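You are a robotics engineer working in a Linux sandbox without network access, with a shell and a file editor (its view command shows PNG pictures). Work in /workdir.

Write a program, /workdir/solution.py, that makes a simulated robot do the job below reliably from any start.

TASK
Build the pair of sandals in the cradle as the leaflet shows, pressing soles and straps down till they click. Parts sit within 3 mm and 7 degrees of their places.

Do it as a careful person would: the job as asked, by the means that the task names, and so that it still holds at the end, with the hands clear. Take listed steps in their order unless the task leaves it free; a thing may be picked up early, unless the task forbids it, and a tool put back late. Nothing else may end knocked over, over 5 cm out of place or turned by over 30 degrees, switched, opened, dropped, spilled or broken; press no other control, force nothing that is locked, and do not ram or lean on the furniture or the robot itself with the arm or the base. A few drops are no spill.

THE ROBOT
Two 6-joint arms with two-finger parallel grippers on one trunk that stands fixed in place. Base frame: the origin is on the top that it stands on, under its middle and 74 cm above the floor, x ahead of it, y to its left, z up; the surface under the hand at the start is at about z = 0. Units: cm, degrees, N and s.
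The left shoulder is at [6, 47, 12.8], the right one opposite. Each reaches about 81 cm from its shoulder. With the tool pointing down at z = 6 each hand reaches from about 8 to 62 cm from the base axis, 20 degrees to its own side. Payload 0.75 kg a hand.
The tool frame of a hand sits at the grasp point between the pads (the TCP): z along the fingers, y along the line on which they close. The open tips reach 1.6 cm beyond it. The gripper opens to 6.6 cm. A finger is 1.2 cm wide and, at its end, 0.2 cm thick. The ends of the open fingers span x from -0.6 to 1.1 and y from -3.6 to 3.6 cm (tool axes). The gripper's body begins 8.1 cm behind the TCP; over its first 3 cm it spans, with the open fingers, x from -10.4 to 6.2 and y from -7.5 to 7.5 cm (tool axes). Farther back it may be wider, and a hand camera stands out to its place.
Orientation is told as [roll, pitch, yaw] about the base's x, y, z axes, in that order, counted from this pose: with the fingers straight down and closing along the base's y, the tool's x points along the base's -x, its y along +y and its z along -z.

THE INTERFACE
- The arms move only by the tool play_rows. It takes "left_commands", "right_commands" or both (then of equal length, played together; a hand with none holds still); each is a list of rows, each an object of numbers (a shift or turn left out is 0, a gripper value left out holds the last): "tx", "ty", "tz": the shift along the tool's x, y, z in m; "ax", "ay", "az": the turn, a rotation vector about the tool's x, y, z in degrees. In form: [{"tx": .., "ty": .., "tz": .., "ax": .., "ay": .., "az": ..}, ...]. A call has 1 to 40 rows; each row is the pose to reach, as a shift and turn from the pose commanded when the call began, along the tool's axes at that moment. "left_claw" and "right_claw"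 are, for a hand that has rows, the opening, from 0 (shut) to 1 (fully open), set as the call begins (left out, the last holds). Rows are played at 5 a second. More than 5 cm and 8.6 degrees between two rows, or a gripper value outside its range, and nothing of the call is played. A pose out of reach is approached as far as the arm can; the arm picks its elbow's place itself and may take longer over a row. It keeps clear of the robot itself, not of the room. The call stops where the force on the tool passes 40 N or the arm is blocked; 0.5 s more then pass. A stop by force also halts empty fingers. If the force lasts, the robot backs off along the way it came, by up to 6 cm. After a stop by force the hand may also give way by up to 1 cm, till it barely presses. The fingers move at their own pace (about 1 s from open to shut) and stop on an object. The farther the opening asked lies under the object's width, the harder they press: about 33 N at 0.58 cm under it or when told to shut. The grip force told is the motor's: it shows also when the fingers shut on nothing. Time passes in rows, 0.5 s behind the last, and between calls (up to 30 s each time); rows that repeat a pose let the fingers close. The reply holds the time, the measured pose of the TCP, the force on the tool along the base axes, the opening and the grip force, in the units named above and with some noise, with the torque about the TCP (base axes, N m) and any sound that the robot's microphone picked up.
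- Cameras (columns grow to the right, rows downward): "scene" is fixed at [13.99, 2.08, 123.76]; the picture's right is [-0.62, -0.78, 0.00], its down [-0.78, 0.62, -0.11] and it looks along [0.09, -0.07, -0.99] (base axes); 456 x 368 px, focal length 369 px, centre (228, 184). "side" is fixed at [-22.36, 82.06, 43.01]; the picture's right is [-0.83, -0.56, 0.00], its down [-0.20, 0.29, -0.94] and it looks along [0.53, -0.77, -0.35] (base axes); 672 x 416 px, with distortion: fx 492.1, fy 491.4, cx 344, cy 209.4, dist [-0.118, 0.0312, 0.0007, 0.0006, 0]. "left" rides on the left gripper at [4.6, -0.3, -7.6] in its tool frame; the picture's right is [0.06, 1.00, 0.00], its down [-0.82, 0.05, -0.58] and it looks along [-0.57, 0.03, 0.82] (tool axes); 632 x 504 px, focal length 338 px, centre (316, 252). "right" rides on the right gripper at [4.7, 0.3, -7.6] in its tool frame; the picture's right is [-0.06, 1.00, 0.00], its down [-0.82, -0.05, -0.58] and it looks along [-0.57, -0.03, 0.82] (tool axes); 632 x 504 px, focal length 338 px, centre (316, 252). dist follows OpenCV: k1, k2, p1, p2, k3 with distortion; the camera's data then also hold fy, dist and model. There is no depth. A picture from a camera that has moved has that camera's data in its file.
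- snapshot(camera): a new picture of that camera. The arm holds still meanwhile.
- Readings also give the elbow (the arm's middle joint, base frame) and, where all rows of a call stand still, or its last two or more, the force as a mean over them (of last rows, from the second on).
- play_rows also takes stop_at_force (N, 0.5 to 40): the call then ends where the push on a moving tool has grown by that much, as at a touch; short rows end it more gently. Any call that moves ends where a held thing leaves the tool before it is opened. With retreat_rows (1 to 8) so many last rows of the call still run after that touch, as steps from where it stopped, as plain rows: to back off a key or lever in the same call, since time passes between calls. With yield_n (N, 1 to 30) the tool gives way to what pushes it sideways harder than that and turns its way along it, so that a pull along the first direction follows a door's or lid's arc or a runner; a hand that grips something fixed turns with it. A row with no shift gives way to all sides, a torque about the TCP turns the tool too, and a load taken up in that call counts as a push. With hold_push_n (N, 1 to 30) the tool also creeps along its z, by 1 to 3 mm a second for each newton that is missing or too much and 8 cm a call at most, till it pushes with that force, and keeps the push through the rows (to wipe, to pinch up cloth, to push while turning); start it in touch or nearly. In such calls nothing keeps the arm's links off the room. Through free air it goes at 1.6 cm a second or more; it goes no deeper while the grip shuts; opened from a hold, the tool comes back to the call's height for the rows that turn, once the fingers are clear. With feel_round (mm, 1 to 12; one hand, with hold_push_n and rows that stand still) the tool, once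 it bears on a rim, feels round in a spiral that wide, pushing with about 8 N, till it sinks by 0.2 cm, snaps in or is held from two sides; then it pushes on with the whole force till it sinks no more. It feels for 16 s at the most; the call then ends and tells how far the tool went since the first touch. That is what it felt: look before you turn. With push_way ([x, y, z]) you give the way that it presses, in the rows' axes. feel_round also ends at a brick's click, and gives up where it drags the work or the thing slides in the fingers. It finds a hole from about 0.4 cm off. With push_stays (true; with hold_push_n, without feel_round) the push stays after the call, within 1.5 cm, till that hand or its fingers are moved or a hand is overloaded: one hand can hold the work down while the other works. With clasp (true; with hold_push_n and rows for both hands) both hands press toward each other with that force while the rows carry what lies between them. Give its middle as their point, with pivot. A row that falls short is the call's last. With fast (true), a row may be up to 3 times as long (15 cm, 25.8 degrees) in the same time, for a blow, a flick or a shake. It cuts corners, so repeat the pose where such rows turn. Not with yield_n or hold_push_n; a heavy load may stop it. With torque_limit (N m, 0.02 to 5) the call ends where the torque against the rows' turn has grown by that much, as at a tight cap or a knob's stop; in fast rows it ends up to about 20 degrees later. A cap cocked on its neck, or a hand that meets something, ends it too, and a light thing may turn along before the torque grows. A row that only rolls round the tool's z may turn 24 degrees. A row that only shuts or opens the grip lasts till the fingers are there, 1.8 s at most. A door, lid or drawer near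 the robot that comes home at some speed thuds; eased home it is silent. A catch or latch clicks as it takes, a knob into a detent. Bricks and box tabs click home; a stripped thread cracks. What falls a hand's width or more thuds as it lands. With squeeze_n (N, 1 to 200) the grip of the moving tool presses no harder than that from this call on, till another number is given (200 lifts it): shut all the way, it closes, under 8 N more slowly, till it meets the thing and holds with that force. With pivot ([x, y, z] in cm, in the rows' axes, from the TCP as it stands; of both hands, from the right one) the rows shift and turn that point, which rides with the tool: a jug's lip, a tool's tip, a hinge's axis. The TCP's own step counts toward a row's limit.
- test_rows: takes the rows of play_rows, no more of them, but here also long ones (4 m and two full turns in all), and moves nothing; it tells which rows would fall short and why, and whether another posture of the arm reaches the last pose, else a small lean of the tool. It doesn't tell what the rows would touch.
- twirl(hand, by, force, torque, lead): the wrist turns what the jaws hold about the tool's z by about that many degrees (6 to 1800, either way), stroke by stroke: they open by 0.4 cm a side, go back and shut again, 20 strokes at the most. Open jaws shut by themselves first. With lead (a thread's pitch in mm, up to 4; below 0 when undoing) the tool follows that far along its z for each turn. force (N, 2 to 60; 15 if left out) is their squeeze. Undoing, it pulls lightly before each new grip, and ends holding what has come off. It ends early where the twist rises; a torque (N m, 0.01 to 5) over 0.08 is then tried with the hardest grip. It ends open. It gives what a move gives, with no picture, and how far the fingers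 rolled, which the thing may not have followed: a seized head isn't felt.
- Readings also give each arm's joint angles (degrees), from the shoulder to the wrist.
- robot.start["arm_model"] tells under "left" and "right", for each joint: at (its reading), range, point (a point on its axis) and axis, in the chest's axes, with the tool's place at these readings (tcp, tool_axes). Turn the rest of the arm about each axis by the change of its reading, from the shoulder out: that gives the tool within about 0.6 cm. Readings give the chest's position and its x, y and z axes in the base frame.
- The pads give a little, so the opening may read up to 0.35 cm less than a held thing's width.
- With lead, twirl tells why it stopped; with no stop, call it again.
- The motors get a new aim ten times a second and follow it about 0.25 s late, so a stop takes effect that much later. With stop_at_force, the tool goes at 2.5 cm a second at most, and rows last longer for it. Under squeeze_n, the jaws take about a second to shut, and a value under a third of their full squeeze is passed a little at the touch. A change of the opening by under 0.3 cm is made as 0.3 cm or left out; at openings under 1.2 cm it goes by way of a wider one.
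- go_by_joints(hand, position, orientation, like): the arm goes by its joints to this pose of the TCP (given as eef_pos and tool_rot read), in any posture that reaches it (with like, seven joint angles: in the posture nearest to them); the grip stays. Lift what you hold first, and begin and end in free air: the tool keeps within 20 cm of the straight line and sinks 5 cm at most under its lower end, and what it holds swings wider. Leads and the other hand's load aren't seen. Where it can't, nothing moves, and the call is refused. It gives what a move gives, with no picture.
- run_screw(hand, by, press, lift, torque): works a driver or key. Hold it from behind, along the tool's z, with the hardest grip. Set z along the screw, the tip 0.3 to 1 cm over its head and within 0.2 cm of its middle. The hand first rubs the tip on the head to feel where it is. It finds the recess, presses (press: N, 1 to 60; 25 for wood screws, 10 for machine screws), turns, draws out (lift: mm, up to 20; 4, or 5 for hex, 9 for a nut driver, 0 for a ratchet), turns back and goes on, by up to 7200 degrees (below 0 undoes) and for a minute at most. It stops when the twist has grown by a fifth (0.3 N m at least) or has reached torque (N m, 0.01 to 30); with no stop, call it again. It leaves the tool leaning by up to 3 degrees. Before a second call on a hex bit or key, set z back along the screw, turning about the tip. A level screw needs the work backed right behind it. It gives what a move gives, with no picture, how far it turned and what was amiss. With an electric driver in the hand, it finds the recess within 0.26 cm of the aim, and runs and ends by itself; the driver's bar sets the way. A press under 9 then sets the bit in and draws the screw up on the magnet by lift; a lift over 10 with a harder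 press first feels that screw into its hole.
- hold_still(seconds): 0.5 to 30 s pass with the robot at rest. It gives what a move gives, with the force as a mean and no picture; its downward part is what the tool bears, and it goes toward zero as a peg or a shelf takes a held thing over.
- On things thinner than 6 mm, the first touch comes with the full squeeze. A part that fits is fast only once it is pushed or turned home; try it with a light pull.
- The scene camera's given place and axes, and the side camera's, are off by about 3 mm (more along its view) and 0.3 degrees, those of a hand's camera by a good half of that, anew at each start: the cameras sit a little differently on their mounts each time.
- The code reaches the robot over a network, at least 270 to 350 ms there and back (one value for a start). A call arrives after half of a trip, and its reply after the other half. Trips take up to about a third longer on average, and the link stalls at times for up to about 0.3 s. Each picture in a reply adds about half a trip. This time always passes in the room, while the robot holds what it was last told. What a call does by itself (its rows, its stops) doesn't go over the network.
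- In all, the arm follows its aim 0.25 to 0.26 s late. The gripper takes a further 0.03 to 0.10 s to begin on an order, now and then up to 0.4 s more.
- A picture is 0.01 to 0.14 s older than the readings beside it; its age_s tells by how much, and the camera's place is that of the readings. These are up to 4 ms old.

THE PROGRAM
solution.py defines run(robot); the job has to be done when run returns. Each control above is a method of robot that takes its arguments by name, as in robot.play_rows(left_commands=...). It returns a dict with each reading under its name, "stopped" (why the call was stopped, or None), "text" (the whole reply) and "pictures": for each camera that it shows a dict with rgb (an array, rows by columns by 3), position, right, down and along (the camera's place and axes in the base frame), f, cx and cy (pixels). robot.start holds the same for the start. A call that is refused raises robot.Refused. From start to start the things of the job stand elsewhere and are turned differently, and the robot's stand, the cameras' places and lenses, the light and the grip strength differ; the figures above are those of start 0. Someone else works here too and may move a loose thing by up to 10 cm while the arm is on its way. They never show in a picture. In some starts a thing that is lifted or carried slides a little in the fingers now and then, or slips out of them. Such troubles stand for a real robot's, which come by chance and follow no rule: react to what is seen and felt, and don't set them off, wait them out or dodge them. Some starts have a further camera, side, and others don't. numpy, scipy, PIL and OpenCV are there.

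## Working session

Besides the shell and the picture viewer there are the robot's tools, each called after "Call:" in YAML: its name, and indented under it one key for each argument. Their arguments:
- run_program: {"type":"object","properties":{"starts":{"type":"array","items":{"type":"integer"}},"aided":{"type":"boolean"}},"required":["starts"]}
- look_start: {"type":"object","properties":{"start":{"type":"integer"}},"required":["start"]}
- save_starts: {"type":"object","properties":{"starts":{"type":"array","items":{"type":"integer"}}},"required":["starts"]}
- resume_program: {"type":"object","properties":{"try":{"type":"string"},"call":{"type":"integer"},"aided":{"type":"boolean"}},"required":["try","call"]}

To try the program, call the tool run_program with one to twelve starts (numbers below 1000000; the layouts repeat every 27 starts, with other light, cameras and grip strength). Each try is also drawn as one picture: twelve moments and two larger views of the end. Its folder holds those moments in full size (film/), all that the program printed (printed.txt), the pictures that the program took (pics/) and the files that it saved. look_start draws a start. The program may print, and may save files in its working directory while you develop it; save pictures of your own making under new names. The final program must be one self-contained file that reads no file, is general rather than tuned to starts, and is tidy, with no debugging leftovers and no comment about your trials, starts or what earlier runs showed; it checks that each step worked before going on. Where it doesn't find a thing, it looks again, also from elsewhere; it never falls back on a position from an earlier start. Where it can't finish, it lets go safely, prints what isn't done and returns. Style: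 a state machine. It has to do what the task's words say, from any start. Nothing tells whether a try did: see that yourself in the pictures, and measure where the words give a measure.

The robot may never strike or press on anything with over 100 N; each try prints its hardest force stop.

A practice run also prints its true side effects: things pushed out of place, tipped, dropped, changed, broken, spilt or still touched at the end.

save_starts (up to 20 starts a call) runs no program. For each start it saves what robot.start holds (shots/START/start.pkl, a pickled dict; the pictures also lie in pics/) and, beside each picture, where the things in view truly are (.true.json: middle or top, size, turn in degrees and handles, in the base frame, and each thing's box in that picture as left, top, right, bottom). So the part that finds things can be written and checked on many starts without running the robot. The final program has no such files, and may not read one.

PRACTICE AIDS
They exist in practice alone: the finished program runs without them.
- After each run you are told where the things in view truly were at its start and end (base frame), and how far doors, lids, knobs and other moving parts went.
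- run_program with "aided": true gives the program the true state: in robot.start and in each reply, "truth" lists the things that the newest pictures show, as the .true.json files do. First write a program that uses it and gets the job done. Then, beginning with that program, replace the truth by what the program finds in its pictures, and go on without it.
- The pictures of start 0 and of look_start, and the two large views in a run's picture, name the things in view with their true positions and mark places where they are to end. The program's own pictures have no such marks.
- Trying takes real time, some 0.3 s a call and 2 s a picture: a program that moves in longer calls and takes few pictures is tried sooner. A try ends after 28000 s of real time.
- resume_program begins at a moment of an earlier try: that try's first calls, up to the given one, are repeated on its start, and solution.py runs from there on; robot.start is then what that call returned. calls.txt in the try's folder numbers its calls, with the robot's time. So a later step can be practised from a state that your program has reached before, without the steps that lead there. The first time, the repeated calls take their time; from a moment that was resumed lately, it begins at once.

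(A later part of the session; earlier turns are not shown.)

```bash
cd /workdir; cat src/i_job.py
```

```text
from h_plan import *
# ----------------------------------------------------------- the state machine

MOST_TROUBLES, MOST_MOVES = 30, 70
MISHAPS = Trouble, ValueError, IndexError, StopIteration, cv2.error  # all but the first come of pictures that show too little


class Job:
    """Each state does one step and returns the next state."""

    def __init__(self, robot):
        self.link = Link(robot)
        self.arms = [Hand(self.link, "left"), Hand(self.link, "right")]
        self.arm = None  # the one that is out of its parking place
        self.bench, self.calibrated = None, False
        self.move, self.hold = None, None  # the move under way, and its part's pose in the tool's axes while it is held
        self.views, self.suspects = [], []  # the looks at a part before it is taken; places where something is amiss
        self.seated = None  # the tool's pose with the held part in its place
        self.troubles, self.moves, self.surveys, self.clicks = [], 0, 0, 0
        self.attempts, self.doubts, self.presses = 0, 0, 0  # failures with the part at hand: to seat it, to see it, to make it click
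        self.tamped = False  # whether the part at hand has been tamped since it was let go
        self.unheard = []  # the parts that lie in their places but were not heard to click

    def run(self):
        state = self.set_up
        while state:
            try:
                state = state()
            except MISHAPS as trouble:
                self.troubles.append(str(trouble))
                if len(self.troubles) > MOST_TROUBLES + 3:
                    break
                state = self.recover if len(self.troubles) < MOST_TROUBLES else self.finish
        self.report()

    def report(self):
        built = [(part.kind, part.side) for part in self.bench.built] if self.bench else []
        missing = [f"{name} {kind.name}" for kind in KINDS for side, name in ((1, "left"), (-1, "right")) if (kind, side) not in built]
        missing += [f"the click of a {part.kind.name}" for part in self.unheard]
        print(f"Not done: {', '.join(missing)}. Last trouble: {self.troubles[-1]}." if missing else "Both sandals are built.")

    # ---- moving about

    @property
    def clicked(self):
        return self.link.clicks > self.clicks

    def cargo(self):
        if self.hold is None:
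            return NOTHING
        cloud = self.move.part.shape.cloud
        return put(self.hold, cloud[::len(cloud) // 250 + 1])

    def obstacles(self, arm, floor=0):
        if not self.calibrated:
            return Obstacles(arm, self.bench.room, [], 5, 3)
        return self.bench.obstacles(arm, floor=floor)

    def travel(self, arm, posture, opening=None, floor=0):
        """Takes an arm round the obstacles to a posture, after parking the other."""
        if self.arm not in (arm, None):
            self.park()
        self.arm = arm
        widest = max(arm.reading("opening"), opening or 0)
        arm.follow(self.obstacles(arm, floor).route(arm.posture, posture, widest, self.cargo()), opening)

    def rise(self, least, floor=0):
        """Lifts the hand straight up till it is clear, as far as the arm reaches."""
        arm = self.arm
        poses = raised(arm.pose, np.arange(1, 11.0))
        postures = arm.solve(poses)
        costs = self.obstacles(arm, floor).crowding(postures, arm.reading("opening"), self.cargo()).clip(0, 9)
        costs += 0.1 * np.arange(10) + 3 * (least - np.arange(1, 11)).clip(0)
        reached = np.cumprod(((postures > LOWEST) & (postures < HIGHEST)).all(1)) > 0
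        if reached.any():
            arm.line(poses[costs[reached].argmin()], 0.8)
        if arm.adrift:
            arm.anchor()

    def park(self):
        self.travel(self.arm, PARK, 6.6)
        self.arm = None

    def look_from(self, arm, postures):
        views = []
        for posture in tour(arm.posture, postures):
            self.travel(arm, posture, 6.6, 6)
            views.append(arm.look())
        return views

    def look_over(self, spots, height):
        """Views of the spots, each taken by the arm on its side."""
        views = []
        for arm in sorted(self.arms, key=lambda arm: arm is not self.arm):
            own = spots[(spots[:, Y] - self.bench.cradle.middle[Y]) * arm.side > 0]
            views += self.look_from(arm, arm.wide_views(own, self.obstacles(arm, 6), self.bench.leaflet, height))
        return views

    # ---- getting to know the bench

    def set_up(self):
        for arm in self.arms:
            fit = arm.mount(self.link.robot.start["pictures"][arm.hand])
            arm.anchor()
            arm.follow([PARK], 6.6)
            if fit < 0.6:
                arm.mount(self.link.call("snapshot", camera=arm.hand)["pictures"][arm.hand])
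        return self.find_cradle

    def find_cradle(self):
        for swing in (0, 25, -15):
            for arm in self.arms:
                arm.follow([PARK + [swing * max(arm.side, 0), -abs(swing), 0, 0, 0, 0]])
            try:
                self.bench = Bench(find_fixtures(View(self.link.call("snapshot", camera="scene")["pictures"]["scene"])))
                return self.calibrate
            except Trouble as trouble:
                self.troubles.append(str(trouble))
        return self.finish

    def calibrate(self):
        """Looks at the fixtures and over the whole bench, and learns from that where the hands truly are."""
        bench, close, wide, more = self.bench, [], [], len(self.troubles)
        for arm, rack in zip(self.arms, bench.racks):
            obstacles, spots = self.obstacles(arm), bench.spots()
            close += self.look_from(arm, [*arm.close_views(bench.cradle, 6 + more, obstacles), *arm.close_views(rack, 3 + more, obstacles)])
            views = self.look_over(spots[(spots[:, Y] - bench.cradle.middle[Y]) * arm.side > 0], 24)
            arm.tint = bench_tint(views)
            wide += views
        if not calibrate(self.arms, close, wide, [bench.cradle, *bench.racks]):
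            raise Trouble("the hands' pictures of the cradle don't agree")
        self.bench, self.calibrated = Bench([bench.cradle, *bench.racks, bench.leaflet]), True
        self.bench.take_stock(close + wide)
        return self.choose

    def search(self):
        """Looks round the places where something is amiss or, with none, over the whole bench."""
        spots = self.bench.spots(self.suspects, 14) if self.suspects else self.bench.spots()
        self.surveys += not self.suspects
        self.suspects = []
        if self.arm:
            self.rise(2, 6)
        self.bench.take_stock(self.look_over(spots, (24, 17, 21)[(self.surveys + len(self.troubles)) % 3]))
        return self.choose

    def choose(self):
        """Picks the next move, in the order of the leaflet."""
        bench, kind = self.bench, self.bench.due
        if kind is None:
            return self.finish
        parts = sorted(bench.of(kind, bench.loose), key=lambda part: -bench.side_for(part) * (self.arm.side if self.arm else 1))
        for part in parts:
            for side in (1, -1):
                if bench.in_place(part, side) and (side == part.side or not kind.handed) and not (self.presses or self.tamped):
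                    self.move = Move(0, self.arm, part, None, part.pose, side, True)
                    return self.press if kind.clicks else self.tamp
        self.move, self.moves = next(filter(None, (next_move(bench, self.arms, part) for part in parts)), None), self.moves + 1
        if self.move and self.moves <= MOST_MOVES:
            return self.approach
        self.troubles.append(f"no hand gets the {kind.name} built in" if parts else f"no loose {kind.name} is to be found")
        if self.surveys > 3 or self.moves > MOST_MOVES:
            return self.finish
        for part in parts:
            bench.loose.remove(part)
        return self.search

    # ---- taking a part

    def pick_pose(self):
        """The tool's pose for taking the part, whose height is trusted once two views tell it."""
        part = self.move.part
        return (part.pose if len(self.views) > 1 else part.grounded) @ self.move.grasp.pose

    def see_part(self):
        """Looks at the part that is to be taken. Tells whether the planned move still suits it."""
        part, before = self.move.part, self.pick_pose()
        self.views.append(self.arm.look())
        self.bench.read(self.views[-1])
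        if not self.bench.confirm(part, self.views, min(0.06 * self.doubts, 0.2)):
            self.doubts += 1
            self.lose_track(f"the {part.kind.name} isn't where it was")
        distance, angle = apart(before, self.pick_pose())
        return distance < 0.8 and angle < 8

    def lose_track(self, why):
        part, self.hold = self.move.part, None
        if part in self.bench.loose:
            self.bench.loose.remove(part)
        self.suspects.append(part.middle)
        raise Trouble(why)

    def approach(self):
        arm, opening = self.move.arm, self.move.grasp.opening
        self.views = []
        self.travel(arm, self.obstacles(arm).vantage(self.pick_pose(), opening), opening)
        return self.take if self.see_part() else self.choose

    def take(self):
        arm, grasp = self.arm, self.move.grasp
        room = (grasp.opening - grasp.width) / 2
        for _ in range(2):
            arm.close_in(raised(self.pick_pose(), POISE), PAD, 0.08 + 0.1 * room)
            self.views = self.views[:1]
            if not self.see_part():
                self.rise(2)
                return self.choose
            miss = put(arm.tool(self.views[-1].posture), PAD) - put(self.pick_pose(), PAD)
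            if norm(miss[:2]) < 0.25 * room + 0.03:
                break
        arm.sink(miss[Z] - 0.05)
        arm.grip(0, self.move.part.kind.squeeze)
        if not self.fingers_agree():
            self.lose_track(f"the fingers didn't close on the {self.move.part.kind.name}")
        self.bench.loose.remove(self.move.part)
        self.hold = shift(*(put(inv(arm.pose) @ self.pick_pose(), PAD) - PAD) * [1, 0, 1]) @ inv(grasp.closed.pose)
        self.attempts, self.doubts, self.tamped, self.clicks = 0, 0, False, self.link.clicks
        self.rise(3)
        return self.weigh_up

    def fingers_agree(self):
        width = self.move.grasp.width
        return max(0.6 * width - 0.5, 0.1) < self.arm.reading("opening") < width + 0.6

    def see_held(self, view, others=()):
        """Brings the hold up to date. Tells whether the part shows clearly; if it doesn't, the fingers must feel it."""
        part = self.move.part
        hold = fit_held(view, part, self.hold, self.move.grasp.width, others) if self.fingers_agree() else None
        if hold is not None:
            self.hold = hold
        part.pose = self.arm.pose @ self.hold
        if self.arm.reading("opening") <= 0.1:
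            self.lose_track(f"the {part.kind.name} isn't in the fingers")
        return hold is not None

    def weigh_up(self):
        """Sees how the part sits in the fingers, and decides where it can go from that hold."""
        move = self.move
        seen = self.see_held(self.arm.look())
        takes = {self.arm: replace(move.grasp, pose=inv(self.hold), cost=0, skew=0)[None]}
        planner = Planner(self.bench, self.arms, move.part, move.side)
        self.attempts += 1
        onward = planner.build_in(takes, 0.25) if move.builds and seen and self.attempts < 6 else None
        onward = onward or planner.lay_aside(takes, 0.25, move.clear_of)
        if onward is None:
            raise Trouble(f"there is no place to put the {move.part.kind.name}")
        self.move = onward
        return self.carry

    def carry(self):
        move, arm = self.move, self.arm
        self.travel(arm, arm.solve(raised(move.target @ inv(self.hold), HOVER)))
        return self.aim if move.builds else self.set_down

    def slid(self):
        """Whether the part sits otherwise in the fingers than the move was planned for."""
        distance, angle = apart(self.move.grasp.pose @ shift(*PAD), inv(self.hold) @ shift(*PAD))
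        return distance > 0.35 or angle > 5

    def let_go(self):
        self.arm.grip(self.move.grasp.release)
        self.hold = None
        self.rise(3)

    def set_down(self):
        move, arm = self.move, self.arm
        self.see_held(arm.look())
        if self.slid():
            return self.weigh_up
        tool = move.target @ inv(self.hold)
        arm.sink(1 + arm.close_in(raised(tool, 1), PAD, 0.3)[Z])
        move.part.pose, move.part.moves = move.target, move.part.moves + 1
        self.bench.loose.append(move.part)
        arm.relax()
        self.let_go()
        return self.choose

    # ---- building it in

    def aim(self):
        """Brings the part to just above its place, as the hand's camera sees the two."""
        move, arm, kind = self.move, self.arm, self.move.part.kind
        for attempt in range(4):
            view = arm.look()
            if not self.see_held(view) or self.slid():
                self.rise(1)
                return self.weigh_up
            error = self.bench.register(view, move.side, [move.part, *self.bench.loose_near(move.target)])
            goal = self.bench.goal(kind, move.side)
            turn = min(kind.turns, key=lambda turn: apart(goal @ turn, move.target)[1])
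            self.seated = error @ goal @ turn @ inv(self.hold)
            feet = put(self.hold, put(inv(turn), grid([-6, 6] if kind.handed else [0], [0], [0])))
            miss = put(arm.tool(view.posture), feet) - put(self.seated, feet)
            if attempt and norm(miss[:, :2] * [0.7, 1], axis=1).max() < 0.09 + 0.03 * attempt + 0.1 * kind.handed:
                break
            arm.close_in(raised(self.seated, kind.entry + 0.35), feet.mean(0), 0.08 + 0.04 * kind.handed)
        return self.insert

    def proud(self):
        """How far the held part would still be above its place if it hadn't slid in the fingers."""
        foot = self.hold[:3, 3]
        return (put(self.arm.pose, foot) - put(self.seated, foot))[Z]

    def insert(self):
        """Lowers the part by stages, rubbing it round where it catches on an edge, as a sole always may."""
        kind, height = self.move.part.kind, self.proud()
        for lower in kind.stages:
            if kind.handed:
                self.arm.rub(self.seated, kind.rub, kind.entry, lower - 0.1)
            else:
                self.arm.sink(height - lower)
            height = lower
            if self.proud() > max(lower + 0.2, 0.35):
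                height = max(self.proud() - 0.45, lower - 0.1)
                self.arm.rub(self.seated, kind.rub, self.proud(), height)
            if self.proud() > lower + 0.5 and not self.clicked:
                self.rise(3)
                return self.weigh_up
        return self.push if kind.paint in STRAP_PAINTS else self.release

    def press_down(self, point, firmly):
        """Pushes till the part clicks, the robot stops, or the hand has gone deeper than the part can."""
        floor = put(self.arm.pose, point)[Z] - 0.9
        try:
            for force, rows in [(8, 3), (8, 3), (12, 3), (26, 3)] if firmly else [(6, 3)] * 8:
                if self.clicked or put(self.arm.pose, point)[Z] < floor:
                    break
                self.arm.bear_down(point, force, rows)
        except Stopped:
            pass
        self.arm.relax()

    def push(self):
        self.arm.grip(0)
        self.press_down(PAD, self.attempts > 2)
        if not self.clicked:
            if not self.see_held(self.arm.look(), self.bench.built) or not self.bench.in_place(self.move.part, self.move.side, 0.15):
                self.rise(3)
                return self.weigh_up
        return self.release

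    def release(self):
        part = self.move.part
        part.pose = self.bench.goal(part.kind, self.move.side)
        self.bench.loose.append(part)
        self.let_go()
        return self.tick_off if self.clicked else self.inspect

    def inspect(self):
        """Checks by sight that the part lies in its place."""
        part, side, view = self.move.part, self.move.side, self.arm.look()
        view.camera = inv(self.bench.register(view, side, self.bench.loose_near(part.pose))) @ view.camera
        part.pose, counts = trace([view], part.shape, self.bench.goal(part.kind, side), self.bench.near(part.middle, 14, part),
                                  np.multiply((0.2, 0.2, 0.3, 3, 3, 2), part.kind.distinct), (12, 8, 5, 3, 2))
        if fit_share(counts) > 0.55 and self.bench.in_place(part, side):
            return self.press if part.kind.clicks else self.tick_off
        if not (part.kind.clicks or self.tamped):
            return self.tamp
        if fit_share(counts) <= 0.55:
            self.lose_track(f"the {part.kind.name} doesn't show in its place")
        self.troubles.append(f"the {part.kind.name} doesn't lie in its place")
        return self.choose

    def touch_down(self, x, y, z):
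        """Lowers the shut fingertips to just over a point of the part that lies in its place. Returns the tool's pose."""
        point = self.bench.goal(self.move.part.kind, self.move.side) @ shift(x, y * self.move.side, z + 0.15)
        arm, tool = plan_press(self.bench, self.arms, point, self.arm)
        self.travel(arm, arm.solve(raised(tool, HOVER)), 0)
        arm.sink(0.7 + arm.close_in(raised(tool, 0.7), TIP, 0.15)[Z])
        return tool

    def tamp(self):
        """Rubs a part that has no catch down into its place with the fingertips."""
        self.tamped = True
        tool = self.touch_down(*self.move.part.kind.presses[0])
        self.arm.rub(tool, 0.6, -0.1, -0.6)
        self.rise(4)
        self.arm.grip(6.6)
        return self.inspect

    def press(self):
        """Presses a part that lies in its place till it clicks."""
        kind = self.move.part.kind
        for firmly, point in itertools.product((False, True), kind.presses):
            if not self.clicked:
                self.touch_down(*point)
                self.press_down(TIP, firmly)
                self.rise(2)
        if not self.clicked:
            self.presses += 1
            if self.presses < 3:
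                self.lose_track(f"the {kind.name} doesn't click")
            self.unheard.append(self.move.part)
        return self.tick_off

    def tick_off(self):
        part, side = self.move.part, self.move.side
        self.bench.loose.remove(part)
        part.side, part.pose = side, self.bench.goal(part.kind, side)
        self.bench.built.append(part)
        self.clicks, self.presses, self.tamped = self.link.clicks, 0, False
        return self.choose

    # ---- when something goes wrong, and the end

    def recover(self):
        """Gets the hand clear, and finds out what became of the part."""
        arm = self.arm
        if self.bench is None:
            return self.set_up
        if arm:
            arm.relax()
            if self.hold is None:
                self.suspects.append(arm.pose[:3, 3])
                arm.grip(min(arm.reading("opening") + 1.5, 6.6))
            self.rise(2)
        if not self.calibrated:
            self.suspects = []
            return self.calibrate
        return self.search if self.hold is None else self.weigh_up

    def finish(self):
        """Lets go of what is still held, near the bench, and parks the arm."""
        if self.hold is not None:
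            points = put(self.arm.pose, np.r_[self.cargo(), fingers(FINGERTIP, self.arm.reading("opening"))])
            below = height_map(np.concatenate([thing.cloud for thing in self.bench.things]))[cells_of(points)]
            self.arm.sink((points[:, Z] - below).min())
            self.let_go()
        if self.arm:
            self.park()


def run(robot):
    Job(robot).run()
```

```bash
cd /workdir; cat src/d_arm.py src/e_kinds.py
```

```text
from a_geometry import *
# ---------------------------------------------------------------------- arms

LOWEST = np.array([-165, -95, 12, -150, 14, -168])
HIGHEST = np.array([165, 66, 168, 150, 121, 168])
SAG = np.array([0, 0.095, 0.115, 0.25, 0, 0])
PLAY = np.array([0.25, 0.15, 0, 0.19, 0.13, 0.3])
PLAY_PER_LOAD = np.array([0, 0.045, 0.076, 0, 0, 0])
GIVE = np.array([0.25, 0.21, 0.24, 0.7, 0.7, 3]) / 100  # degrees per N cm


class Link:
    """The robot, with its last readings and what it has heard."""

    def __init__(self, robot):
        self.robot, self.readings, self.clicks = robot, robot.start, 0

    def call(self, control, **arguments):
        try:
            reply = getattr(self.robot, control)(**arguments)
        except self.robot.Refused as refusal:
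            raise Trouble(f"{control} was refused: {refusal}") from None
        if control != "snapshot":
            self.readings = reply
        self.clicks += any(word in str(reply.get("heard")) for word in ("snap", "click"))
        return reply


class Stopped(Trouble):
    """The robot ended a move early."""


class Arm:
    """One arm. A posture is six joint angles as the motors read them."""

    def __init__(self, link, hand):
        self.link, self.hand = link, hand
        self.side = 1 if hand == "left" else -1
        self.shoulder = np.array([6, 47 * self.side, 12.8])
        self.errors = np.zeros(14)
        self.command, self.adrift = None, False  # after a stop, the command is known only roughly

    def reading(self, name):
        return self.link.readings[f"{self.hand}_{name}"]

    def links(self, posture):
        """The frames of the six joints and of the tool, along the last axis but two."""
        q = np.moveaxis(posture, -1, 0)
        steps = (shift(*self.shoulder) @ spin(Z, q[0]), spin(Y, q[1]), shift(6, 0, 30) @ spin(Y, q[2] - 90),
                 shift(30) @ spin(X, q[3]), spin(Y, q[4]), spin(X, q[5]), shift(19.97) @ spin(Y, 90))
        return np.stack(list(itertools.accumulate(steps, np.matmul)), -3)

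    def nominal(self, posture):
        return self.links(posture)[..., 6, :, :]

    @staticmethod
    def levers(frames, point):
        """The torque that each joint needs to push up at a point, per newton."""
        axes = np.stack([frames[..., j, :3, k] for j, k in enumerate((Z, Y, Y, X, Y, X))], -2)
        return np.cross(axes, point[..., None, :] - frames[..., :6, :3, 3])[..., Z]

    def load(self, posture):
        """Roughly the torque of the arm's weight on each joint."""
        frames = self.links(posture)
        weights = ((0.139, frames[..., 2, :3, 3]), (0.072, frames[..., 3, :3, 3]), (0.12, put(frames[..., 6, :, :], [-1, 0, -12])))
        return sum(mass * self.levers(frames, point) * (np.arange(6) < carriers) for (mass, point), carriers in zip(weights, (2, 3, 6)))

    def bend(self, posture, errors):
        return errors[:6] + np.r_[0, errors[6], errors[7] - 0.065, 0, 0, 0] * self.load(posture)

    def tool(self, posture, errors=None):
        """Where the tool truly is at this posture."""
        errors = self.errors if errors is None else errors
        return self.nominal(posture + self.bend(posture, errors)) @ to_pose(errors[8:])

    def invert(self, pose):
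        """The joint angles for a nominal pose; NaN where it is out of reach."""
        wrist = pose[..., :3, 3] - 19.97 * pose[..., :3, Z] - self.shoulder
        upper, reach = np.hypot(6, 30), norm(wrist, axis=-1)
        reach = np.where((reach > 5) & (reach < upper + 29.9), reach, np.nan)
        crook = np.degrees(np.arctan2(6, 30))
        base = np.degrees(np.arctan2(wrist[..., Y], wrist[..., X]))
        lift = np.degrees(np.arccos(wrist[..., Z] / reach) - np.arccos((36 + reach ** 2) / (2 * upper * reach))) - crook
        elbow = 180 + crook - np.degrees(np.arccos((1836 - reach ** 2) / (60 * upper)))
        rest = spin(Y, 90 - lift - elbow) @ spin(Z, -base) @ pose @ spin(Y, -90)
        wrist = np.degrees([np.arctan2(rest[..., 1, 0], -rest[..., 2, 0]), np.arccos(np.clip(rest[..., 0, 0], -1, 1)),
                            np.arctan2(rest[..., 0, 1], rest[..., 0, 2])])
        return np.stack([base, lift, elbow, *wrist], -1)

    def solve(self, pose):
        """The posture that truly puts the tool at this pose."""
        posture = self.invert(pose @ inv(to_pose(self.errors[8:])))
        return posture - self.bend(posture, self.errors)

    def told_pose(self):
        roll, pitch, yaw = self.reading("tool_rot")
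        return shift(*self.reading("eef_pos")) @ spin(Z, yaw) @ spin(Y, pitch) @ spin(X, roll) @ DOWN

    @property
    def posture(self):
        """The joint readings, sharpened by the finer reading of the tool's pose."""
        q = np.delete(self.reading("joint angles"), 2) * [-self.side, 1, 1, -self.side, 1, -self.side]
        poses = self.nominal(q + np.r_[np.zeros((1, 6)), 0.1 * np.eye(6)])
        weight = np.array([3, 3, 3, 1, 1, 1])
        back = inv(poses[0])
        slopes = np.array([to_step(back @ pose) * weight / 0.1 for pose in poses[1:]])
        return q + np.linalg.solve(slopes @ slopes.T + np.eye(6), slopes @ (to_step(back @ self.told_pose()) * weight))

    @property
    def pose(self):
        return self.tool(self.posture)

    def lead(self, posture, way):
        """What to command so that soft, sticking joints that move this way arrive at the posture."""
        load = self.load(posture)
        return posture + SAG * load + way * (PLAY + PLAY_PER_LOAD * np.abs(load))

    def anchor(self):
        """Makes the commanded pose known. The hand must be in free air."""
        self.command, self.adrift = self.lead(self.posture, 0), False
        pose = self.nominal(self.command)
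        angles = Rotation.from_matrix((pose @ DOWN)[:3, :3]).as_euler("xyz", degrees=True)
        self.link.call("go_by_joints", hand=self.hand, position=pose[:3, 3].tolist(), orientation=angles.tolist(),
                       like=list(self.reading("joint angles")))

    def play(self, commands, opening=None, **options):
        """Plays commanded postures as rows."""
        rows = [self.command]
        for command in commands:
            poses = self.nominal(np.linspace(rows[-1], command, 7))
            distance, angle = 6 * np.max([apart(*pair) for pair in zip(poses, poses[1:])], 0)
            count = int(max(distance / 4, angle / 6.5, np.abs(command - rows[-1]).max() / 7)) + 1
            rows += list(np.linspace(rows[-1], command, count + 1)[1:])
        if opening is not None:
            options[f"{self.hand}_claw"] = float(np.clip(opening / 6.6, 0, 1))
        for first in range(1, len(rows), 18):
            batch = np.array(rows[first:first + 18])
            steps = [to_step(pose) / [100, 100, 100, 1, 1, 1] for pose in inv(self.nominal(self.command)) @ self.nominal(batch)]
            options[f"{self.hand}_commands"] = [dict(zip(("tx", "ty", "tz", "ax", "ay", "az"), step.tolist())) for step in steps]
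            stopped = self.link.call("play_rows", **options)["stopped"]
            self.command = batch[-1]
            if stopped:
                self.command, self.adrift = self.posture, True
                raise Stopped(stopped)

    def follow(self, postures, opening=None):
        if np.isnan(postures).any():
            raise Trouble("a pose is out of reach")
        last, commands = self.posture, []
        way = np.sign(self.command - self.lead(last, 0))
        for posture in postures:
            way = np.where(np.abs(posture - last) > 0.02, np.sign(posture - last), way)
            commands.append(self.lead(posture, way))
            last = posture
        self.play(commands, opening)

    def straight(self, start, goal, pace):
        step = to_step(inv(start) @ goal)
        count = int(max(norm(step[:3]) / pace, norm(step[3:]) / 6)) + 1
        return self.solve(np.array([start @ to_pose(step * (k + 1) / count) for k in range(count)]))

    def line(self, goal, pace=1.5, opening=None):
        self.follow(self.straight(self.pose, goal, pace), opening)

    def sink(self, depth, pace=0.3):
        """Lowers the command straight down, leaving each joint's lead as it is."""
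        pose, count = self.pose, int(abs(depth) / pace) + 1
        postures = self.solve(raised(pose, -np.linspace(0, depth, count + 1)))
        if np.isnan(postures).any():
            raise Trouble("a pose is out of reach")
        self.play(self.command + np.r_[postures[1:], postures[[-1, -1]]] - postures[0])

    def close_in(self, goal, point, tolerance):
        """Brings a point of the tool to where it is at goal, from above and with no joint turning back on the way."""
        end = self.solve(goal)
        step = self.solve(raised(goal, 0.5)) - end
        backward = np.array([put(self.tool(end + nudge), point)[X] for nudge in np.eye(6)]) < put(goal, point)[X]
        way = np.where(np.abs(step) > 0.06, np.sign(step), np.where(backward, 1, -1))
        step = way * np.maximum(np.abs(step), 0.3)
        for attempt in range(4):
            self.follow([end + k * step for k in (4, 3, 2)])
            for k in (1, 0):
                move = -way * np.maximum(-way * (end + k * step - self.posture), 0)
                self.play(self.command + np.outer([0.5, 1] if k else [0.5, 1, 1, 1], move))
            miss = put(self.pose, point) - put(goal, point)
            if norm(miss[:2]) < tolerance + 0.025 * attempt:
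                break
        return miss

    def rub(self, centre, radius, top, bottom):
        """Circles down from one height over a pose to another, spiralling out and in again."""
        along = np.linspace(0, 1, 18)
        radii, angles = radius * np.interp(along, [0, 0.25, 0.7, 0.95], [0.4, 1, 1, 0]), np.pi * (1 + 5.6 * along)
        heights = np.interp(along, [0, 0.85], [top, bottom])
        self.follow(self.solve(shift(radii * np.cos(angles), radii * np.sin(angles), heights) @ centre))

    def bear_down(self, point, force, rows):
        """Pushes straight down at a point of the tool with about so many newtons more, as each joint gives."""
        frames = self.links(self.posture)
        change = -force * GIVE * self.levers(frames, put(frames[6], point))
        self.play(self.command + np.outer(np.arange(1, rows + 1) / rows, change))

    def relax(self):
        """Stops pushing, without drawing up."""
        posture, pose = self.posture, self.pose
        if not self.adrift:
            way = np.nan_to_num(np.sign(self.solve(raised(pose, -0.1)) - posture))
            self.play([self.lead(posture, 0.5 * way)] * 2)

    def grip(self, opening, force=200):
        self.play([self.command] * 7, opening, squeeze_n=force)
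        return self.reading("opening")
from c_vision import *
# ------------------------------------------------------------------ the parts


@dataclass
class Pinch:
    """Where the pads can meet a part: the middle between them, with y along the line on which they close."""
    frame: np.ndarray
    width: float
    slants: range  # of the tool about that line, from the frame's -z
    cost: float = 0
    final: bool = False  # whether the part can be built in from this hold
    tips: float = None  # the height of the fingertips above the part's foot, where that is to be kept
    skews: tuple = (0,)  # of the tool against that line; the part turns by as much when the pads close
    backhand: float = 0  # what it costs more with the hand rolled half round


@dataclass
class Grasp:
    """A pose of the tool in a part's axes, with the opening that it comes with. The fields may be arrays of many."""
    pose: np.ndarray
    width: float
    opening: float
    cost: float
    final: bool
    skew: float

    def __getitem__(self, which):
        return Grasp(*(np.asarray(values)[which] for values in vars(self).values()))

    @property
    def release(self):
        return np.minimum(self.opening, self.width + 1.2)

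    @property
    def closed(self):
        """The grasp once the part has settled between the pads."""
        return replace(self, pose=self.pose @ shift(*PAD) @ spin(X, -self.skew) @ shift(*-PAD), skew=0 * self.skew)


def grasps_for(shape, pinches):
    hulls, rows = [ConvexHull(piece).equations for piece in FINGER], []
    for pinch in pinches:
        for slant, roll, skew in itertools.product(pinch.slants, (0, 180), pinch.skews):
            pose = pinch.frame @ spin(Y, -slant) @ DOWN @ spin(Z, roll) @ spin(X, skew) @ shift(*-PAD)
            if pinch.tips:
                pose = raised(pose, pinch.tips - put(pose, FINGERTIP)[:, Z].min())
            points = put(inv(pose), shape.cloud[::len(shape.cloud) // 700 + 1])
            points[:, Y] = np.abs(points[:, Y])
            inside = [((points - [0, pinch.width / 2 + 0.25 + abs(skew) / 50, 0]) @ hull[:, :3].T + hull[:, 3]).max(1) < 0 for hull in hulls]
            if not np.any(inside) and points[:, Z].min() > -5.2:
                cost = pinch.cost + abs(skew) / 10 + pinch.backhand * roll / 180
                rows += [(pose, pinch.width, min(pinch.width + room, 6.6), cost + more, pinch.final, skew)
                         for room, more in ((1.8, 0), (0.8, 1.2))]
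    return Grasp(*map(np.array, zip(*rows)))


@dataclass(eq=False)
class Kind:
    name: str
    shapes: dict  # by side: 1 is left, -1 right
    pinches: list  # on the left one
    rests: list  # the turns in which it can lie
    turns: np.ndarray  # the turns that leave it the same
    place: tuple  # where it belongs on the left sandal
    entry: float  # how far above its place it first touches
    stages: list  # the heights above its place at which to feel whether it has caught on an edge
    rub: float  # the radius to rub it round till it finds its way in
    squeeze: float
    presses: list  # the points on which to press it home
    soft: bool = False
    distinct: tuple = (1,) * 6  # how well its outline tells each of the six numbers of its pose

    @property
    def paint(self):
        return self.shapes[1].paint

    @property
    def handed(self):
        return self.shapes[1] is not self.shapes[-1]

    @property
    def clicks(self):
        return self.paint not in (WHITE, BLUE)

    @cache
    def grasps(self, side):
        mirror = np.diag([1, side if self.handed else 1, 1, 1])
        return grasps_for(self.shapes[side], [replace(pinch, frame=mirror @ pinch.frame @ mirror) for pinch in self.pinches])

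    def offset(self, side):
        """Where it belongs in the axes of its sandal."""
        return shift(*np.multiply(self.place, [1, side, 1]))


SAME = np.eye(4)[None]
ALL_ROUND = range(-180, 180, 15)
SOLE_TOP = OUTSOLE + MIDSOLE


def sole(name, make, waists, tips, place, entry, squeeze, top, soft=True):
    pinches = [Pinch(shift(x, y), width, slants, 0.8 * (k > 0) + cost + 10 * more, True, tips + more)
               for k, (x, y, width) in enumerate(waists) for more in (0, 0.2)
               for slants, cost in (([0], 0), ([-14, 14], 0.15), ([-28, 28], 0.6))]
    return Kind(name, {side: make(side) for side in (1, -1)}, pinches, [np.eye(4)], SAME, place, entry, [0], 0.3, squeeze,
                [(x, 0.1, top) for x in (0.7, 3.7, -2.4)], soft)


def cushion():
    pinches = [Pinch(np.eye(4), 2.33, [slant], slant / 50, True, 0.95) for slant in (0, 15, 30, 48)]
    pinches.append(Pinch(shift(z=CUSHION / 2) @ spin(X, 90), CUSHION, [0], 2))
    turns = spin(Z, np.arange(0, 360, 24))
    return Kind("heel cushion", dict.fromkeys((1, -1), make_cushion()), pinches, [np.eye(4), spin(Y, 90)],
                np.r_[turns, turns @ shift(z=CUSHION) @ DOWN], (*POCKET, SOLE_TOP - 0.9), 0.9, [0.55, 0.1], 0.4, 15,
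                [(0, 0, CUSHION)], distinct=(1, 1, 0.25, 0.2, 0.2, 1))


def strap(name, shape, pinches, rests, turns, presses):
    place = (*SLOTS[name][:2], SOLE_TOP - 0.96)
    return Kind(name, dict.fromkeys((1, -1), shape), pinches, rests, turns, place, 0.96 + FOOTBED,
                [1.25, 0.55, 0.05], 0.25, 20, presses)


def arched(name, paint, height):
    line, normals = arch(name, 9)
    width = 2 * line[:, 0].max() + 0.26
    pinches = [Pinch(shift(x, 0, height), width, slants, cost + more, True, backhand=1.1) for x, cost in ((-0.1, 0), (-0.36, 0.6))
               for slants, more in (([0, 12, 24, 42, 48, 54], 0), ([35, 61], 0.3), ([68], 1))]
    pinches += [Pinch(shift(x, 0, z), width, range(75, 151, 15), 0.5 - x) for x in (-0.1, -0.36) for z in (1.2, 2.2)]
    pinches += [Pinch(shift(-0.2, *point) @ spin(X, np.degrees(np.arctan2(normal[1], normal[0]))), 0.28, range(45, 136, 15), 1)
                for point, normal in zip(line[::2], normals[::2])]
    pinches.append(Pinch(shift(z=line[4, 1] - 0.2) @ spin(Z, 90), 1.55, range(-45, 46, 15), 1.5))
    return strap(name, make_arch(name, paint), pinches, [spin(Y, 90), np.eye(4)], spin(Z, [0, 180]),
                 [(0, 0, line[4, 1] + 0.14)])


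def heel_strap():
    pinches = [Pinch(shift(z=4.2), 4.31, [slant], abs(slant + 8) / 40, True) for slant in range(-32, 25, 8)]
    pinches += [Pinch(shift(z=z), 4.31, ALL_ROUND, 0.5) for z in (1.2, 4.4)]
    for y, z in grid([-2.024, 2.024], [1.5, 4.5]):
        pinches += [Pinch(shift(0, y, z), 0.27, ALL_ROUND, 1.5, skews=(0, -12, 12, -24, 24) if z > 4 else (0,)),
                    Pinch(shift(0, y, z) @ spin(Z, 90), 1.34, ALL_ROUND, 1.5)]
    pinches.append(Pinch(shift(LOOP[-1][X], 0, 4.5) @ spin(Z, 90), 0.26, ALL_ROUND, 1.5))
    rests = [spin(Y, -44.5), spin(X, 180), spin(X, 90), spin(X, -90), spin(Y, 90)]
    return strap("heel strap", make_heel_strap(), pinches, rests, SAME, [(0, y, 5.15) for y in (-2.024, 2.024)])


WAISTS = [(-2.37, 0.19, 4.98), (-4.1, 0.13, 5.0), (-0.9, 0.24, 5.16)]
NOTCHES = [(-2.37, 0.19, 4.88), (-0.68, 0.215, 3.61), (-3.95, 0.14, 3.55)]
# In the order of the leaflet.
KINDS = [sole("outsole", make_outsole, WAISTS, 0.18, (0, 0, 0), 0.5, 12, OUTSOLE),
         sole("cork midsole", make_midsole, WAISTS, 0.35, (0, 0, OUTSOLE), 0.75, 25, MIDSOLE, soft=False),
         cushion(),
         sole("footbed", make_footbed, NOTCHES, 0.15, (0, 0, SOLE_TOP), 0.7, 13, FOOTBED),
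         arched("toe strap", YELLOW, 2.65), arched("middle strap", ORANGE, 2.9), arched("ankle strap", RED, 3.35), heel_strap()]


@dataclass(eq=False)
class Thing:
    shape: Shape
    pose: np.ndarray
    kind: Kind = None
    side: int = 0
    fits: dict = None  # by side: the pose, and how many edge points show and fit
    weight: float = 0  # how much speaks for it
    moves: int = 0  # how often it was laid aside

    @property
    def cloud(self):
        return put(self.pose, self.shape.cloud)

    @property
    def middle(self):
        return put(self.pose, self.shape.middle)

    @property
    def grounded(self):
        """Its pose with the foot on the bench, where it was seen about there."""
        lowest = put(self.pose, self.shape.corners)[:, Z].min()
        return raised(self.pose, -lowest) if lowest < 0.4 else self.pose

    @property
    def settled(self):
        """Its pose, turned into the nearest attitude in which it can lie on a level top."""
        ups = (np.array(self.kind.rests)[:, None] @ self.kind.turns)[..., Z, :3].reshape(-1, 3) @ self.pose[:3, :3].T
        up = ups[ups[:, Z].argmax()]
        turn = unit(np.cross(up, [0, 0, 1])) * np.degrees(np.arccos(min(up[Z], 1)))
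        return replace(self, pose=nudged(self.pose, np.r_[0, 0, 0, turn], self.shape.middle)).grounded

    @property
    def fit(self):
        shown, fitting = self.fits[self.side][1]
        return fitting / (shown + 1)

    def offset_from(self, pose):
        """How far it is at most from lying in a pose, along each of that pose's axes."""
        corners = put(inv(pose @ self.kind.turns) @ self.pose, self.shape.corners)
        offsets = np.abs(corners - self.shape.corners).max(1)
        return offsets[norm(offsets, axis=1).argmin()]

    def take_side(self, side):
        self.side, self.shape, self.pose = side, self.kind.shapes[side], self.fits[side][0]
```

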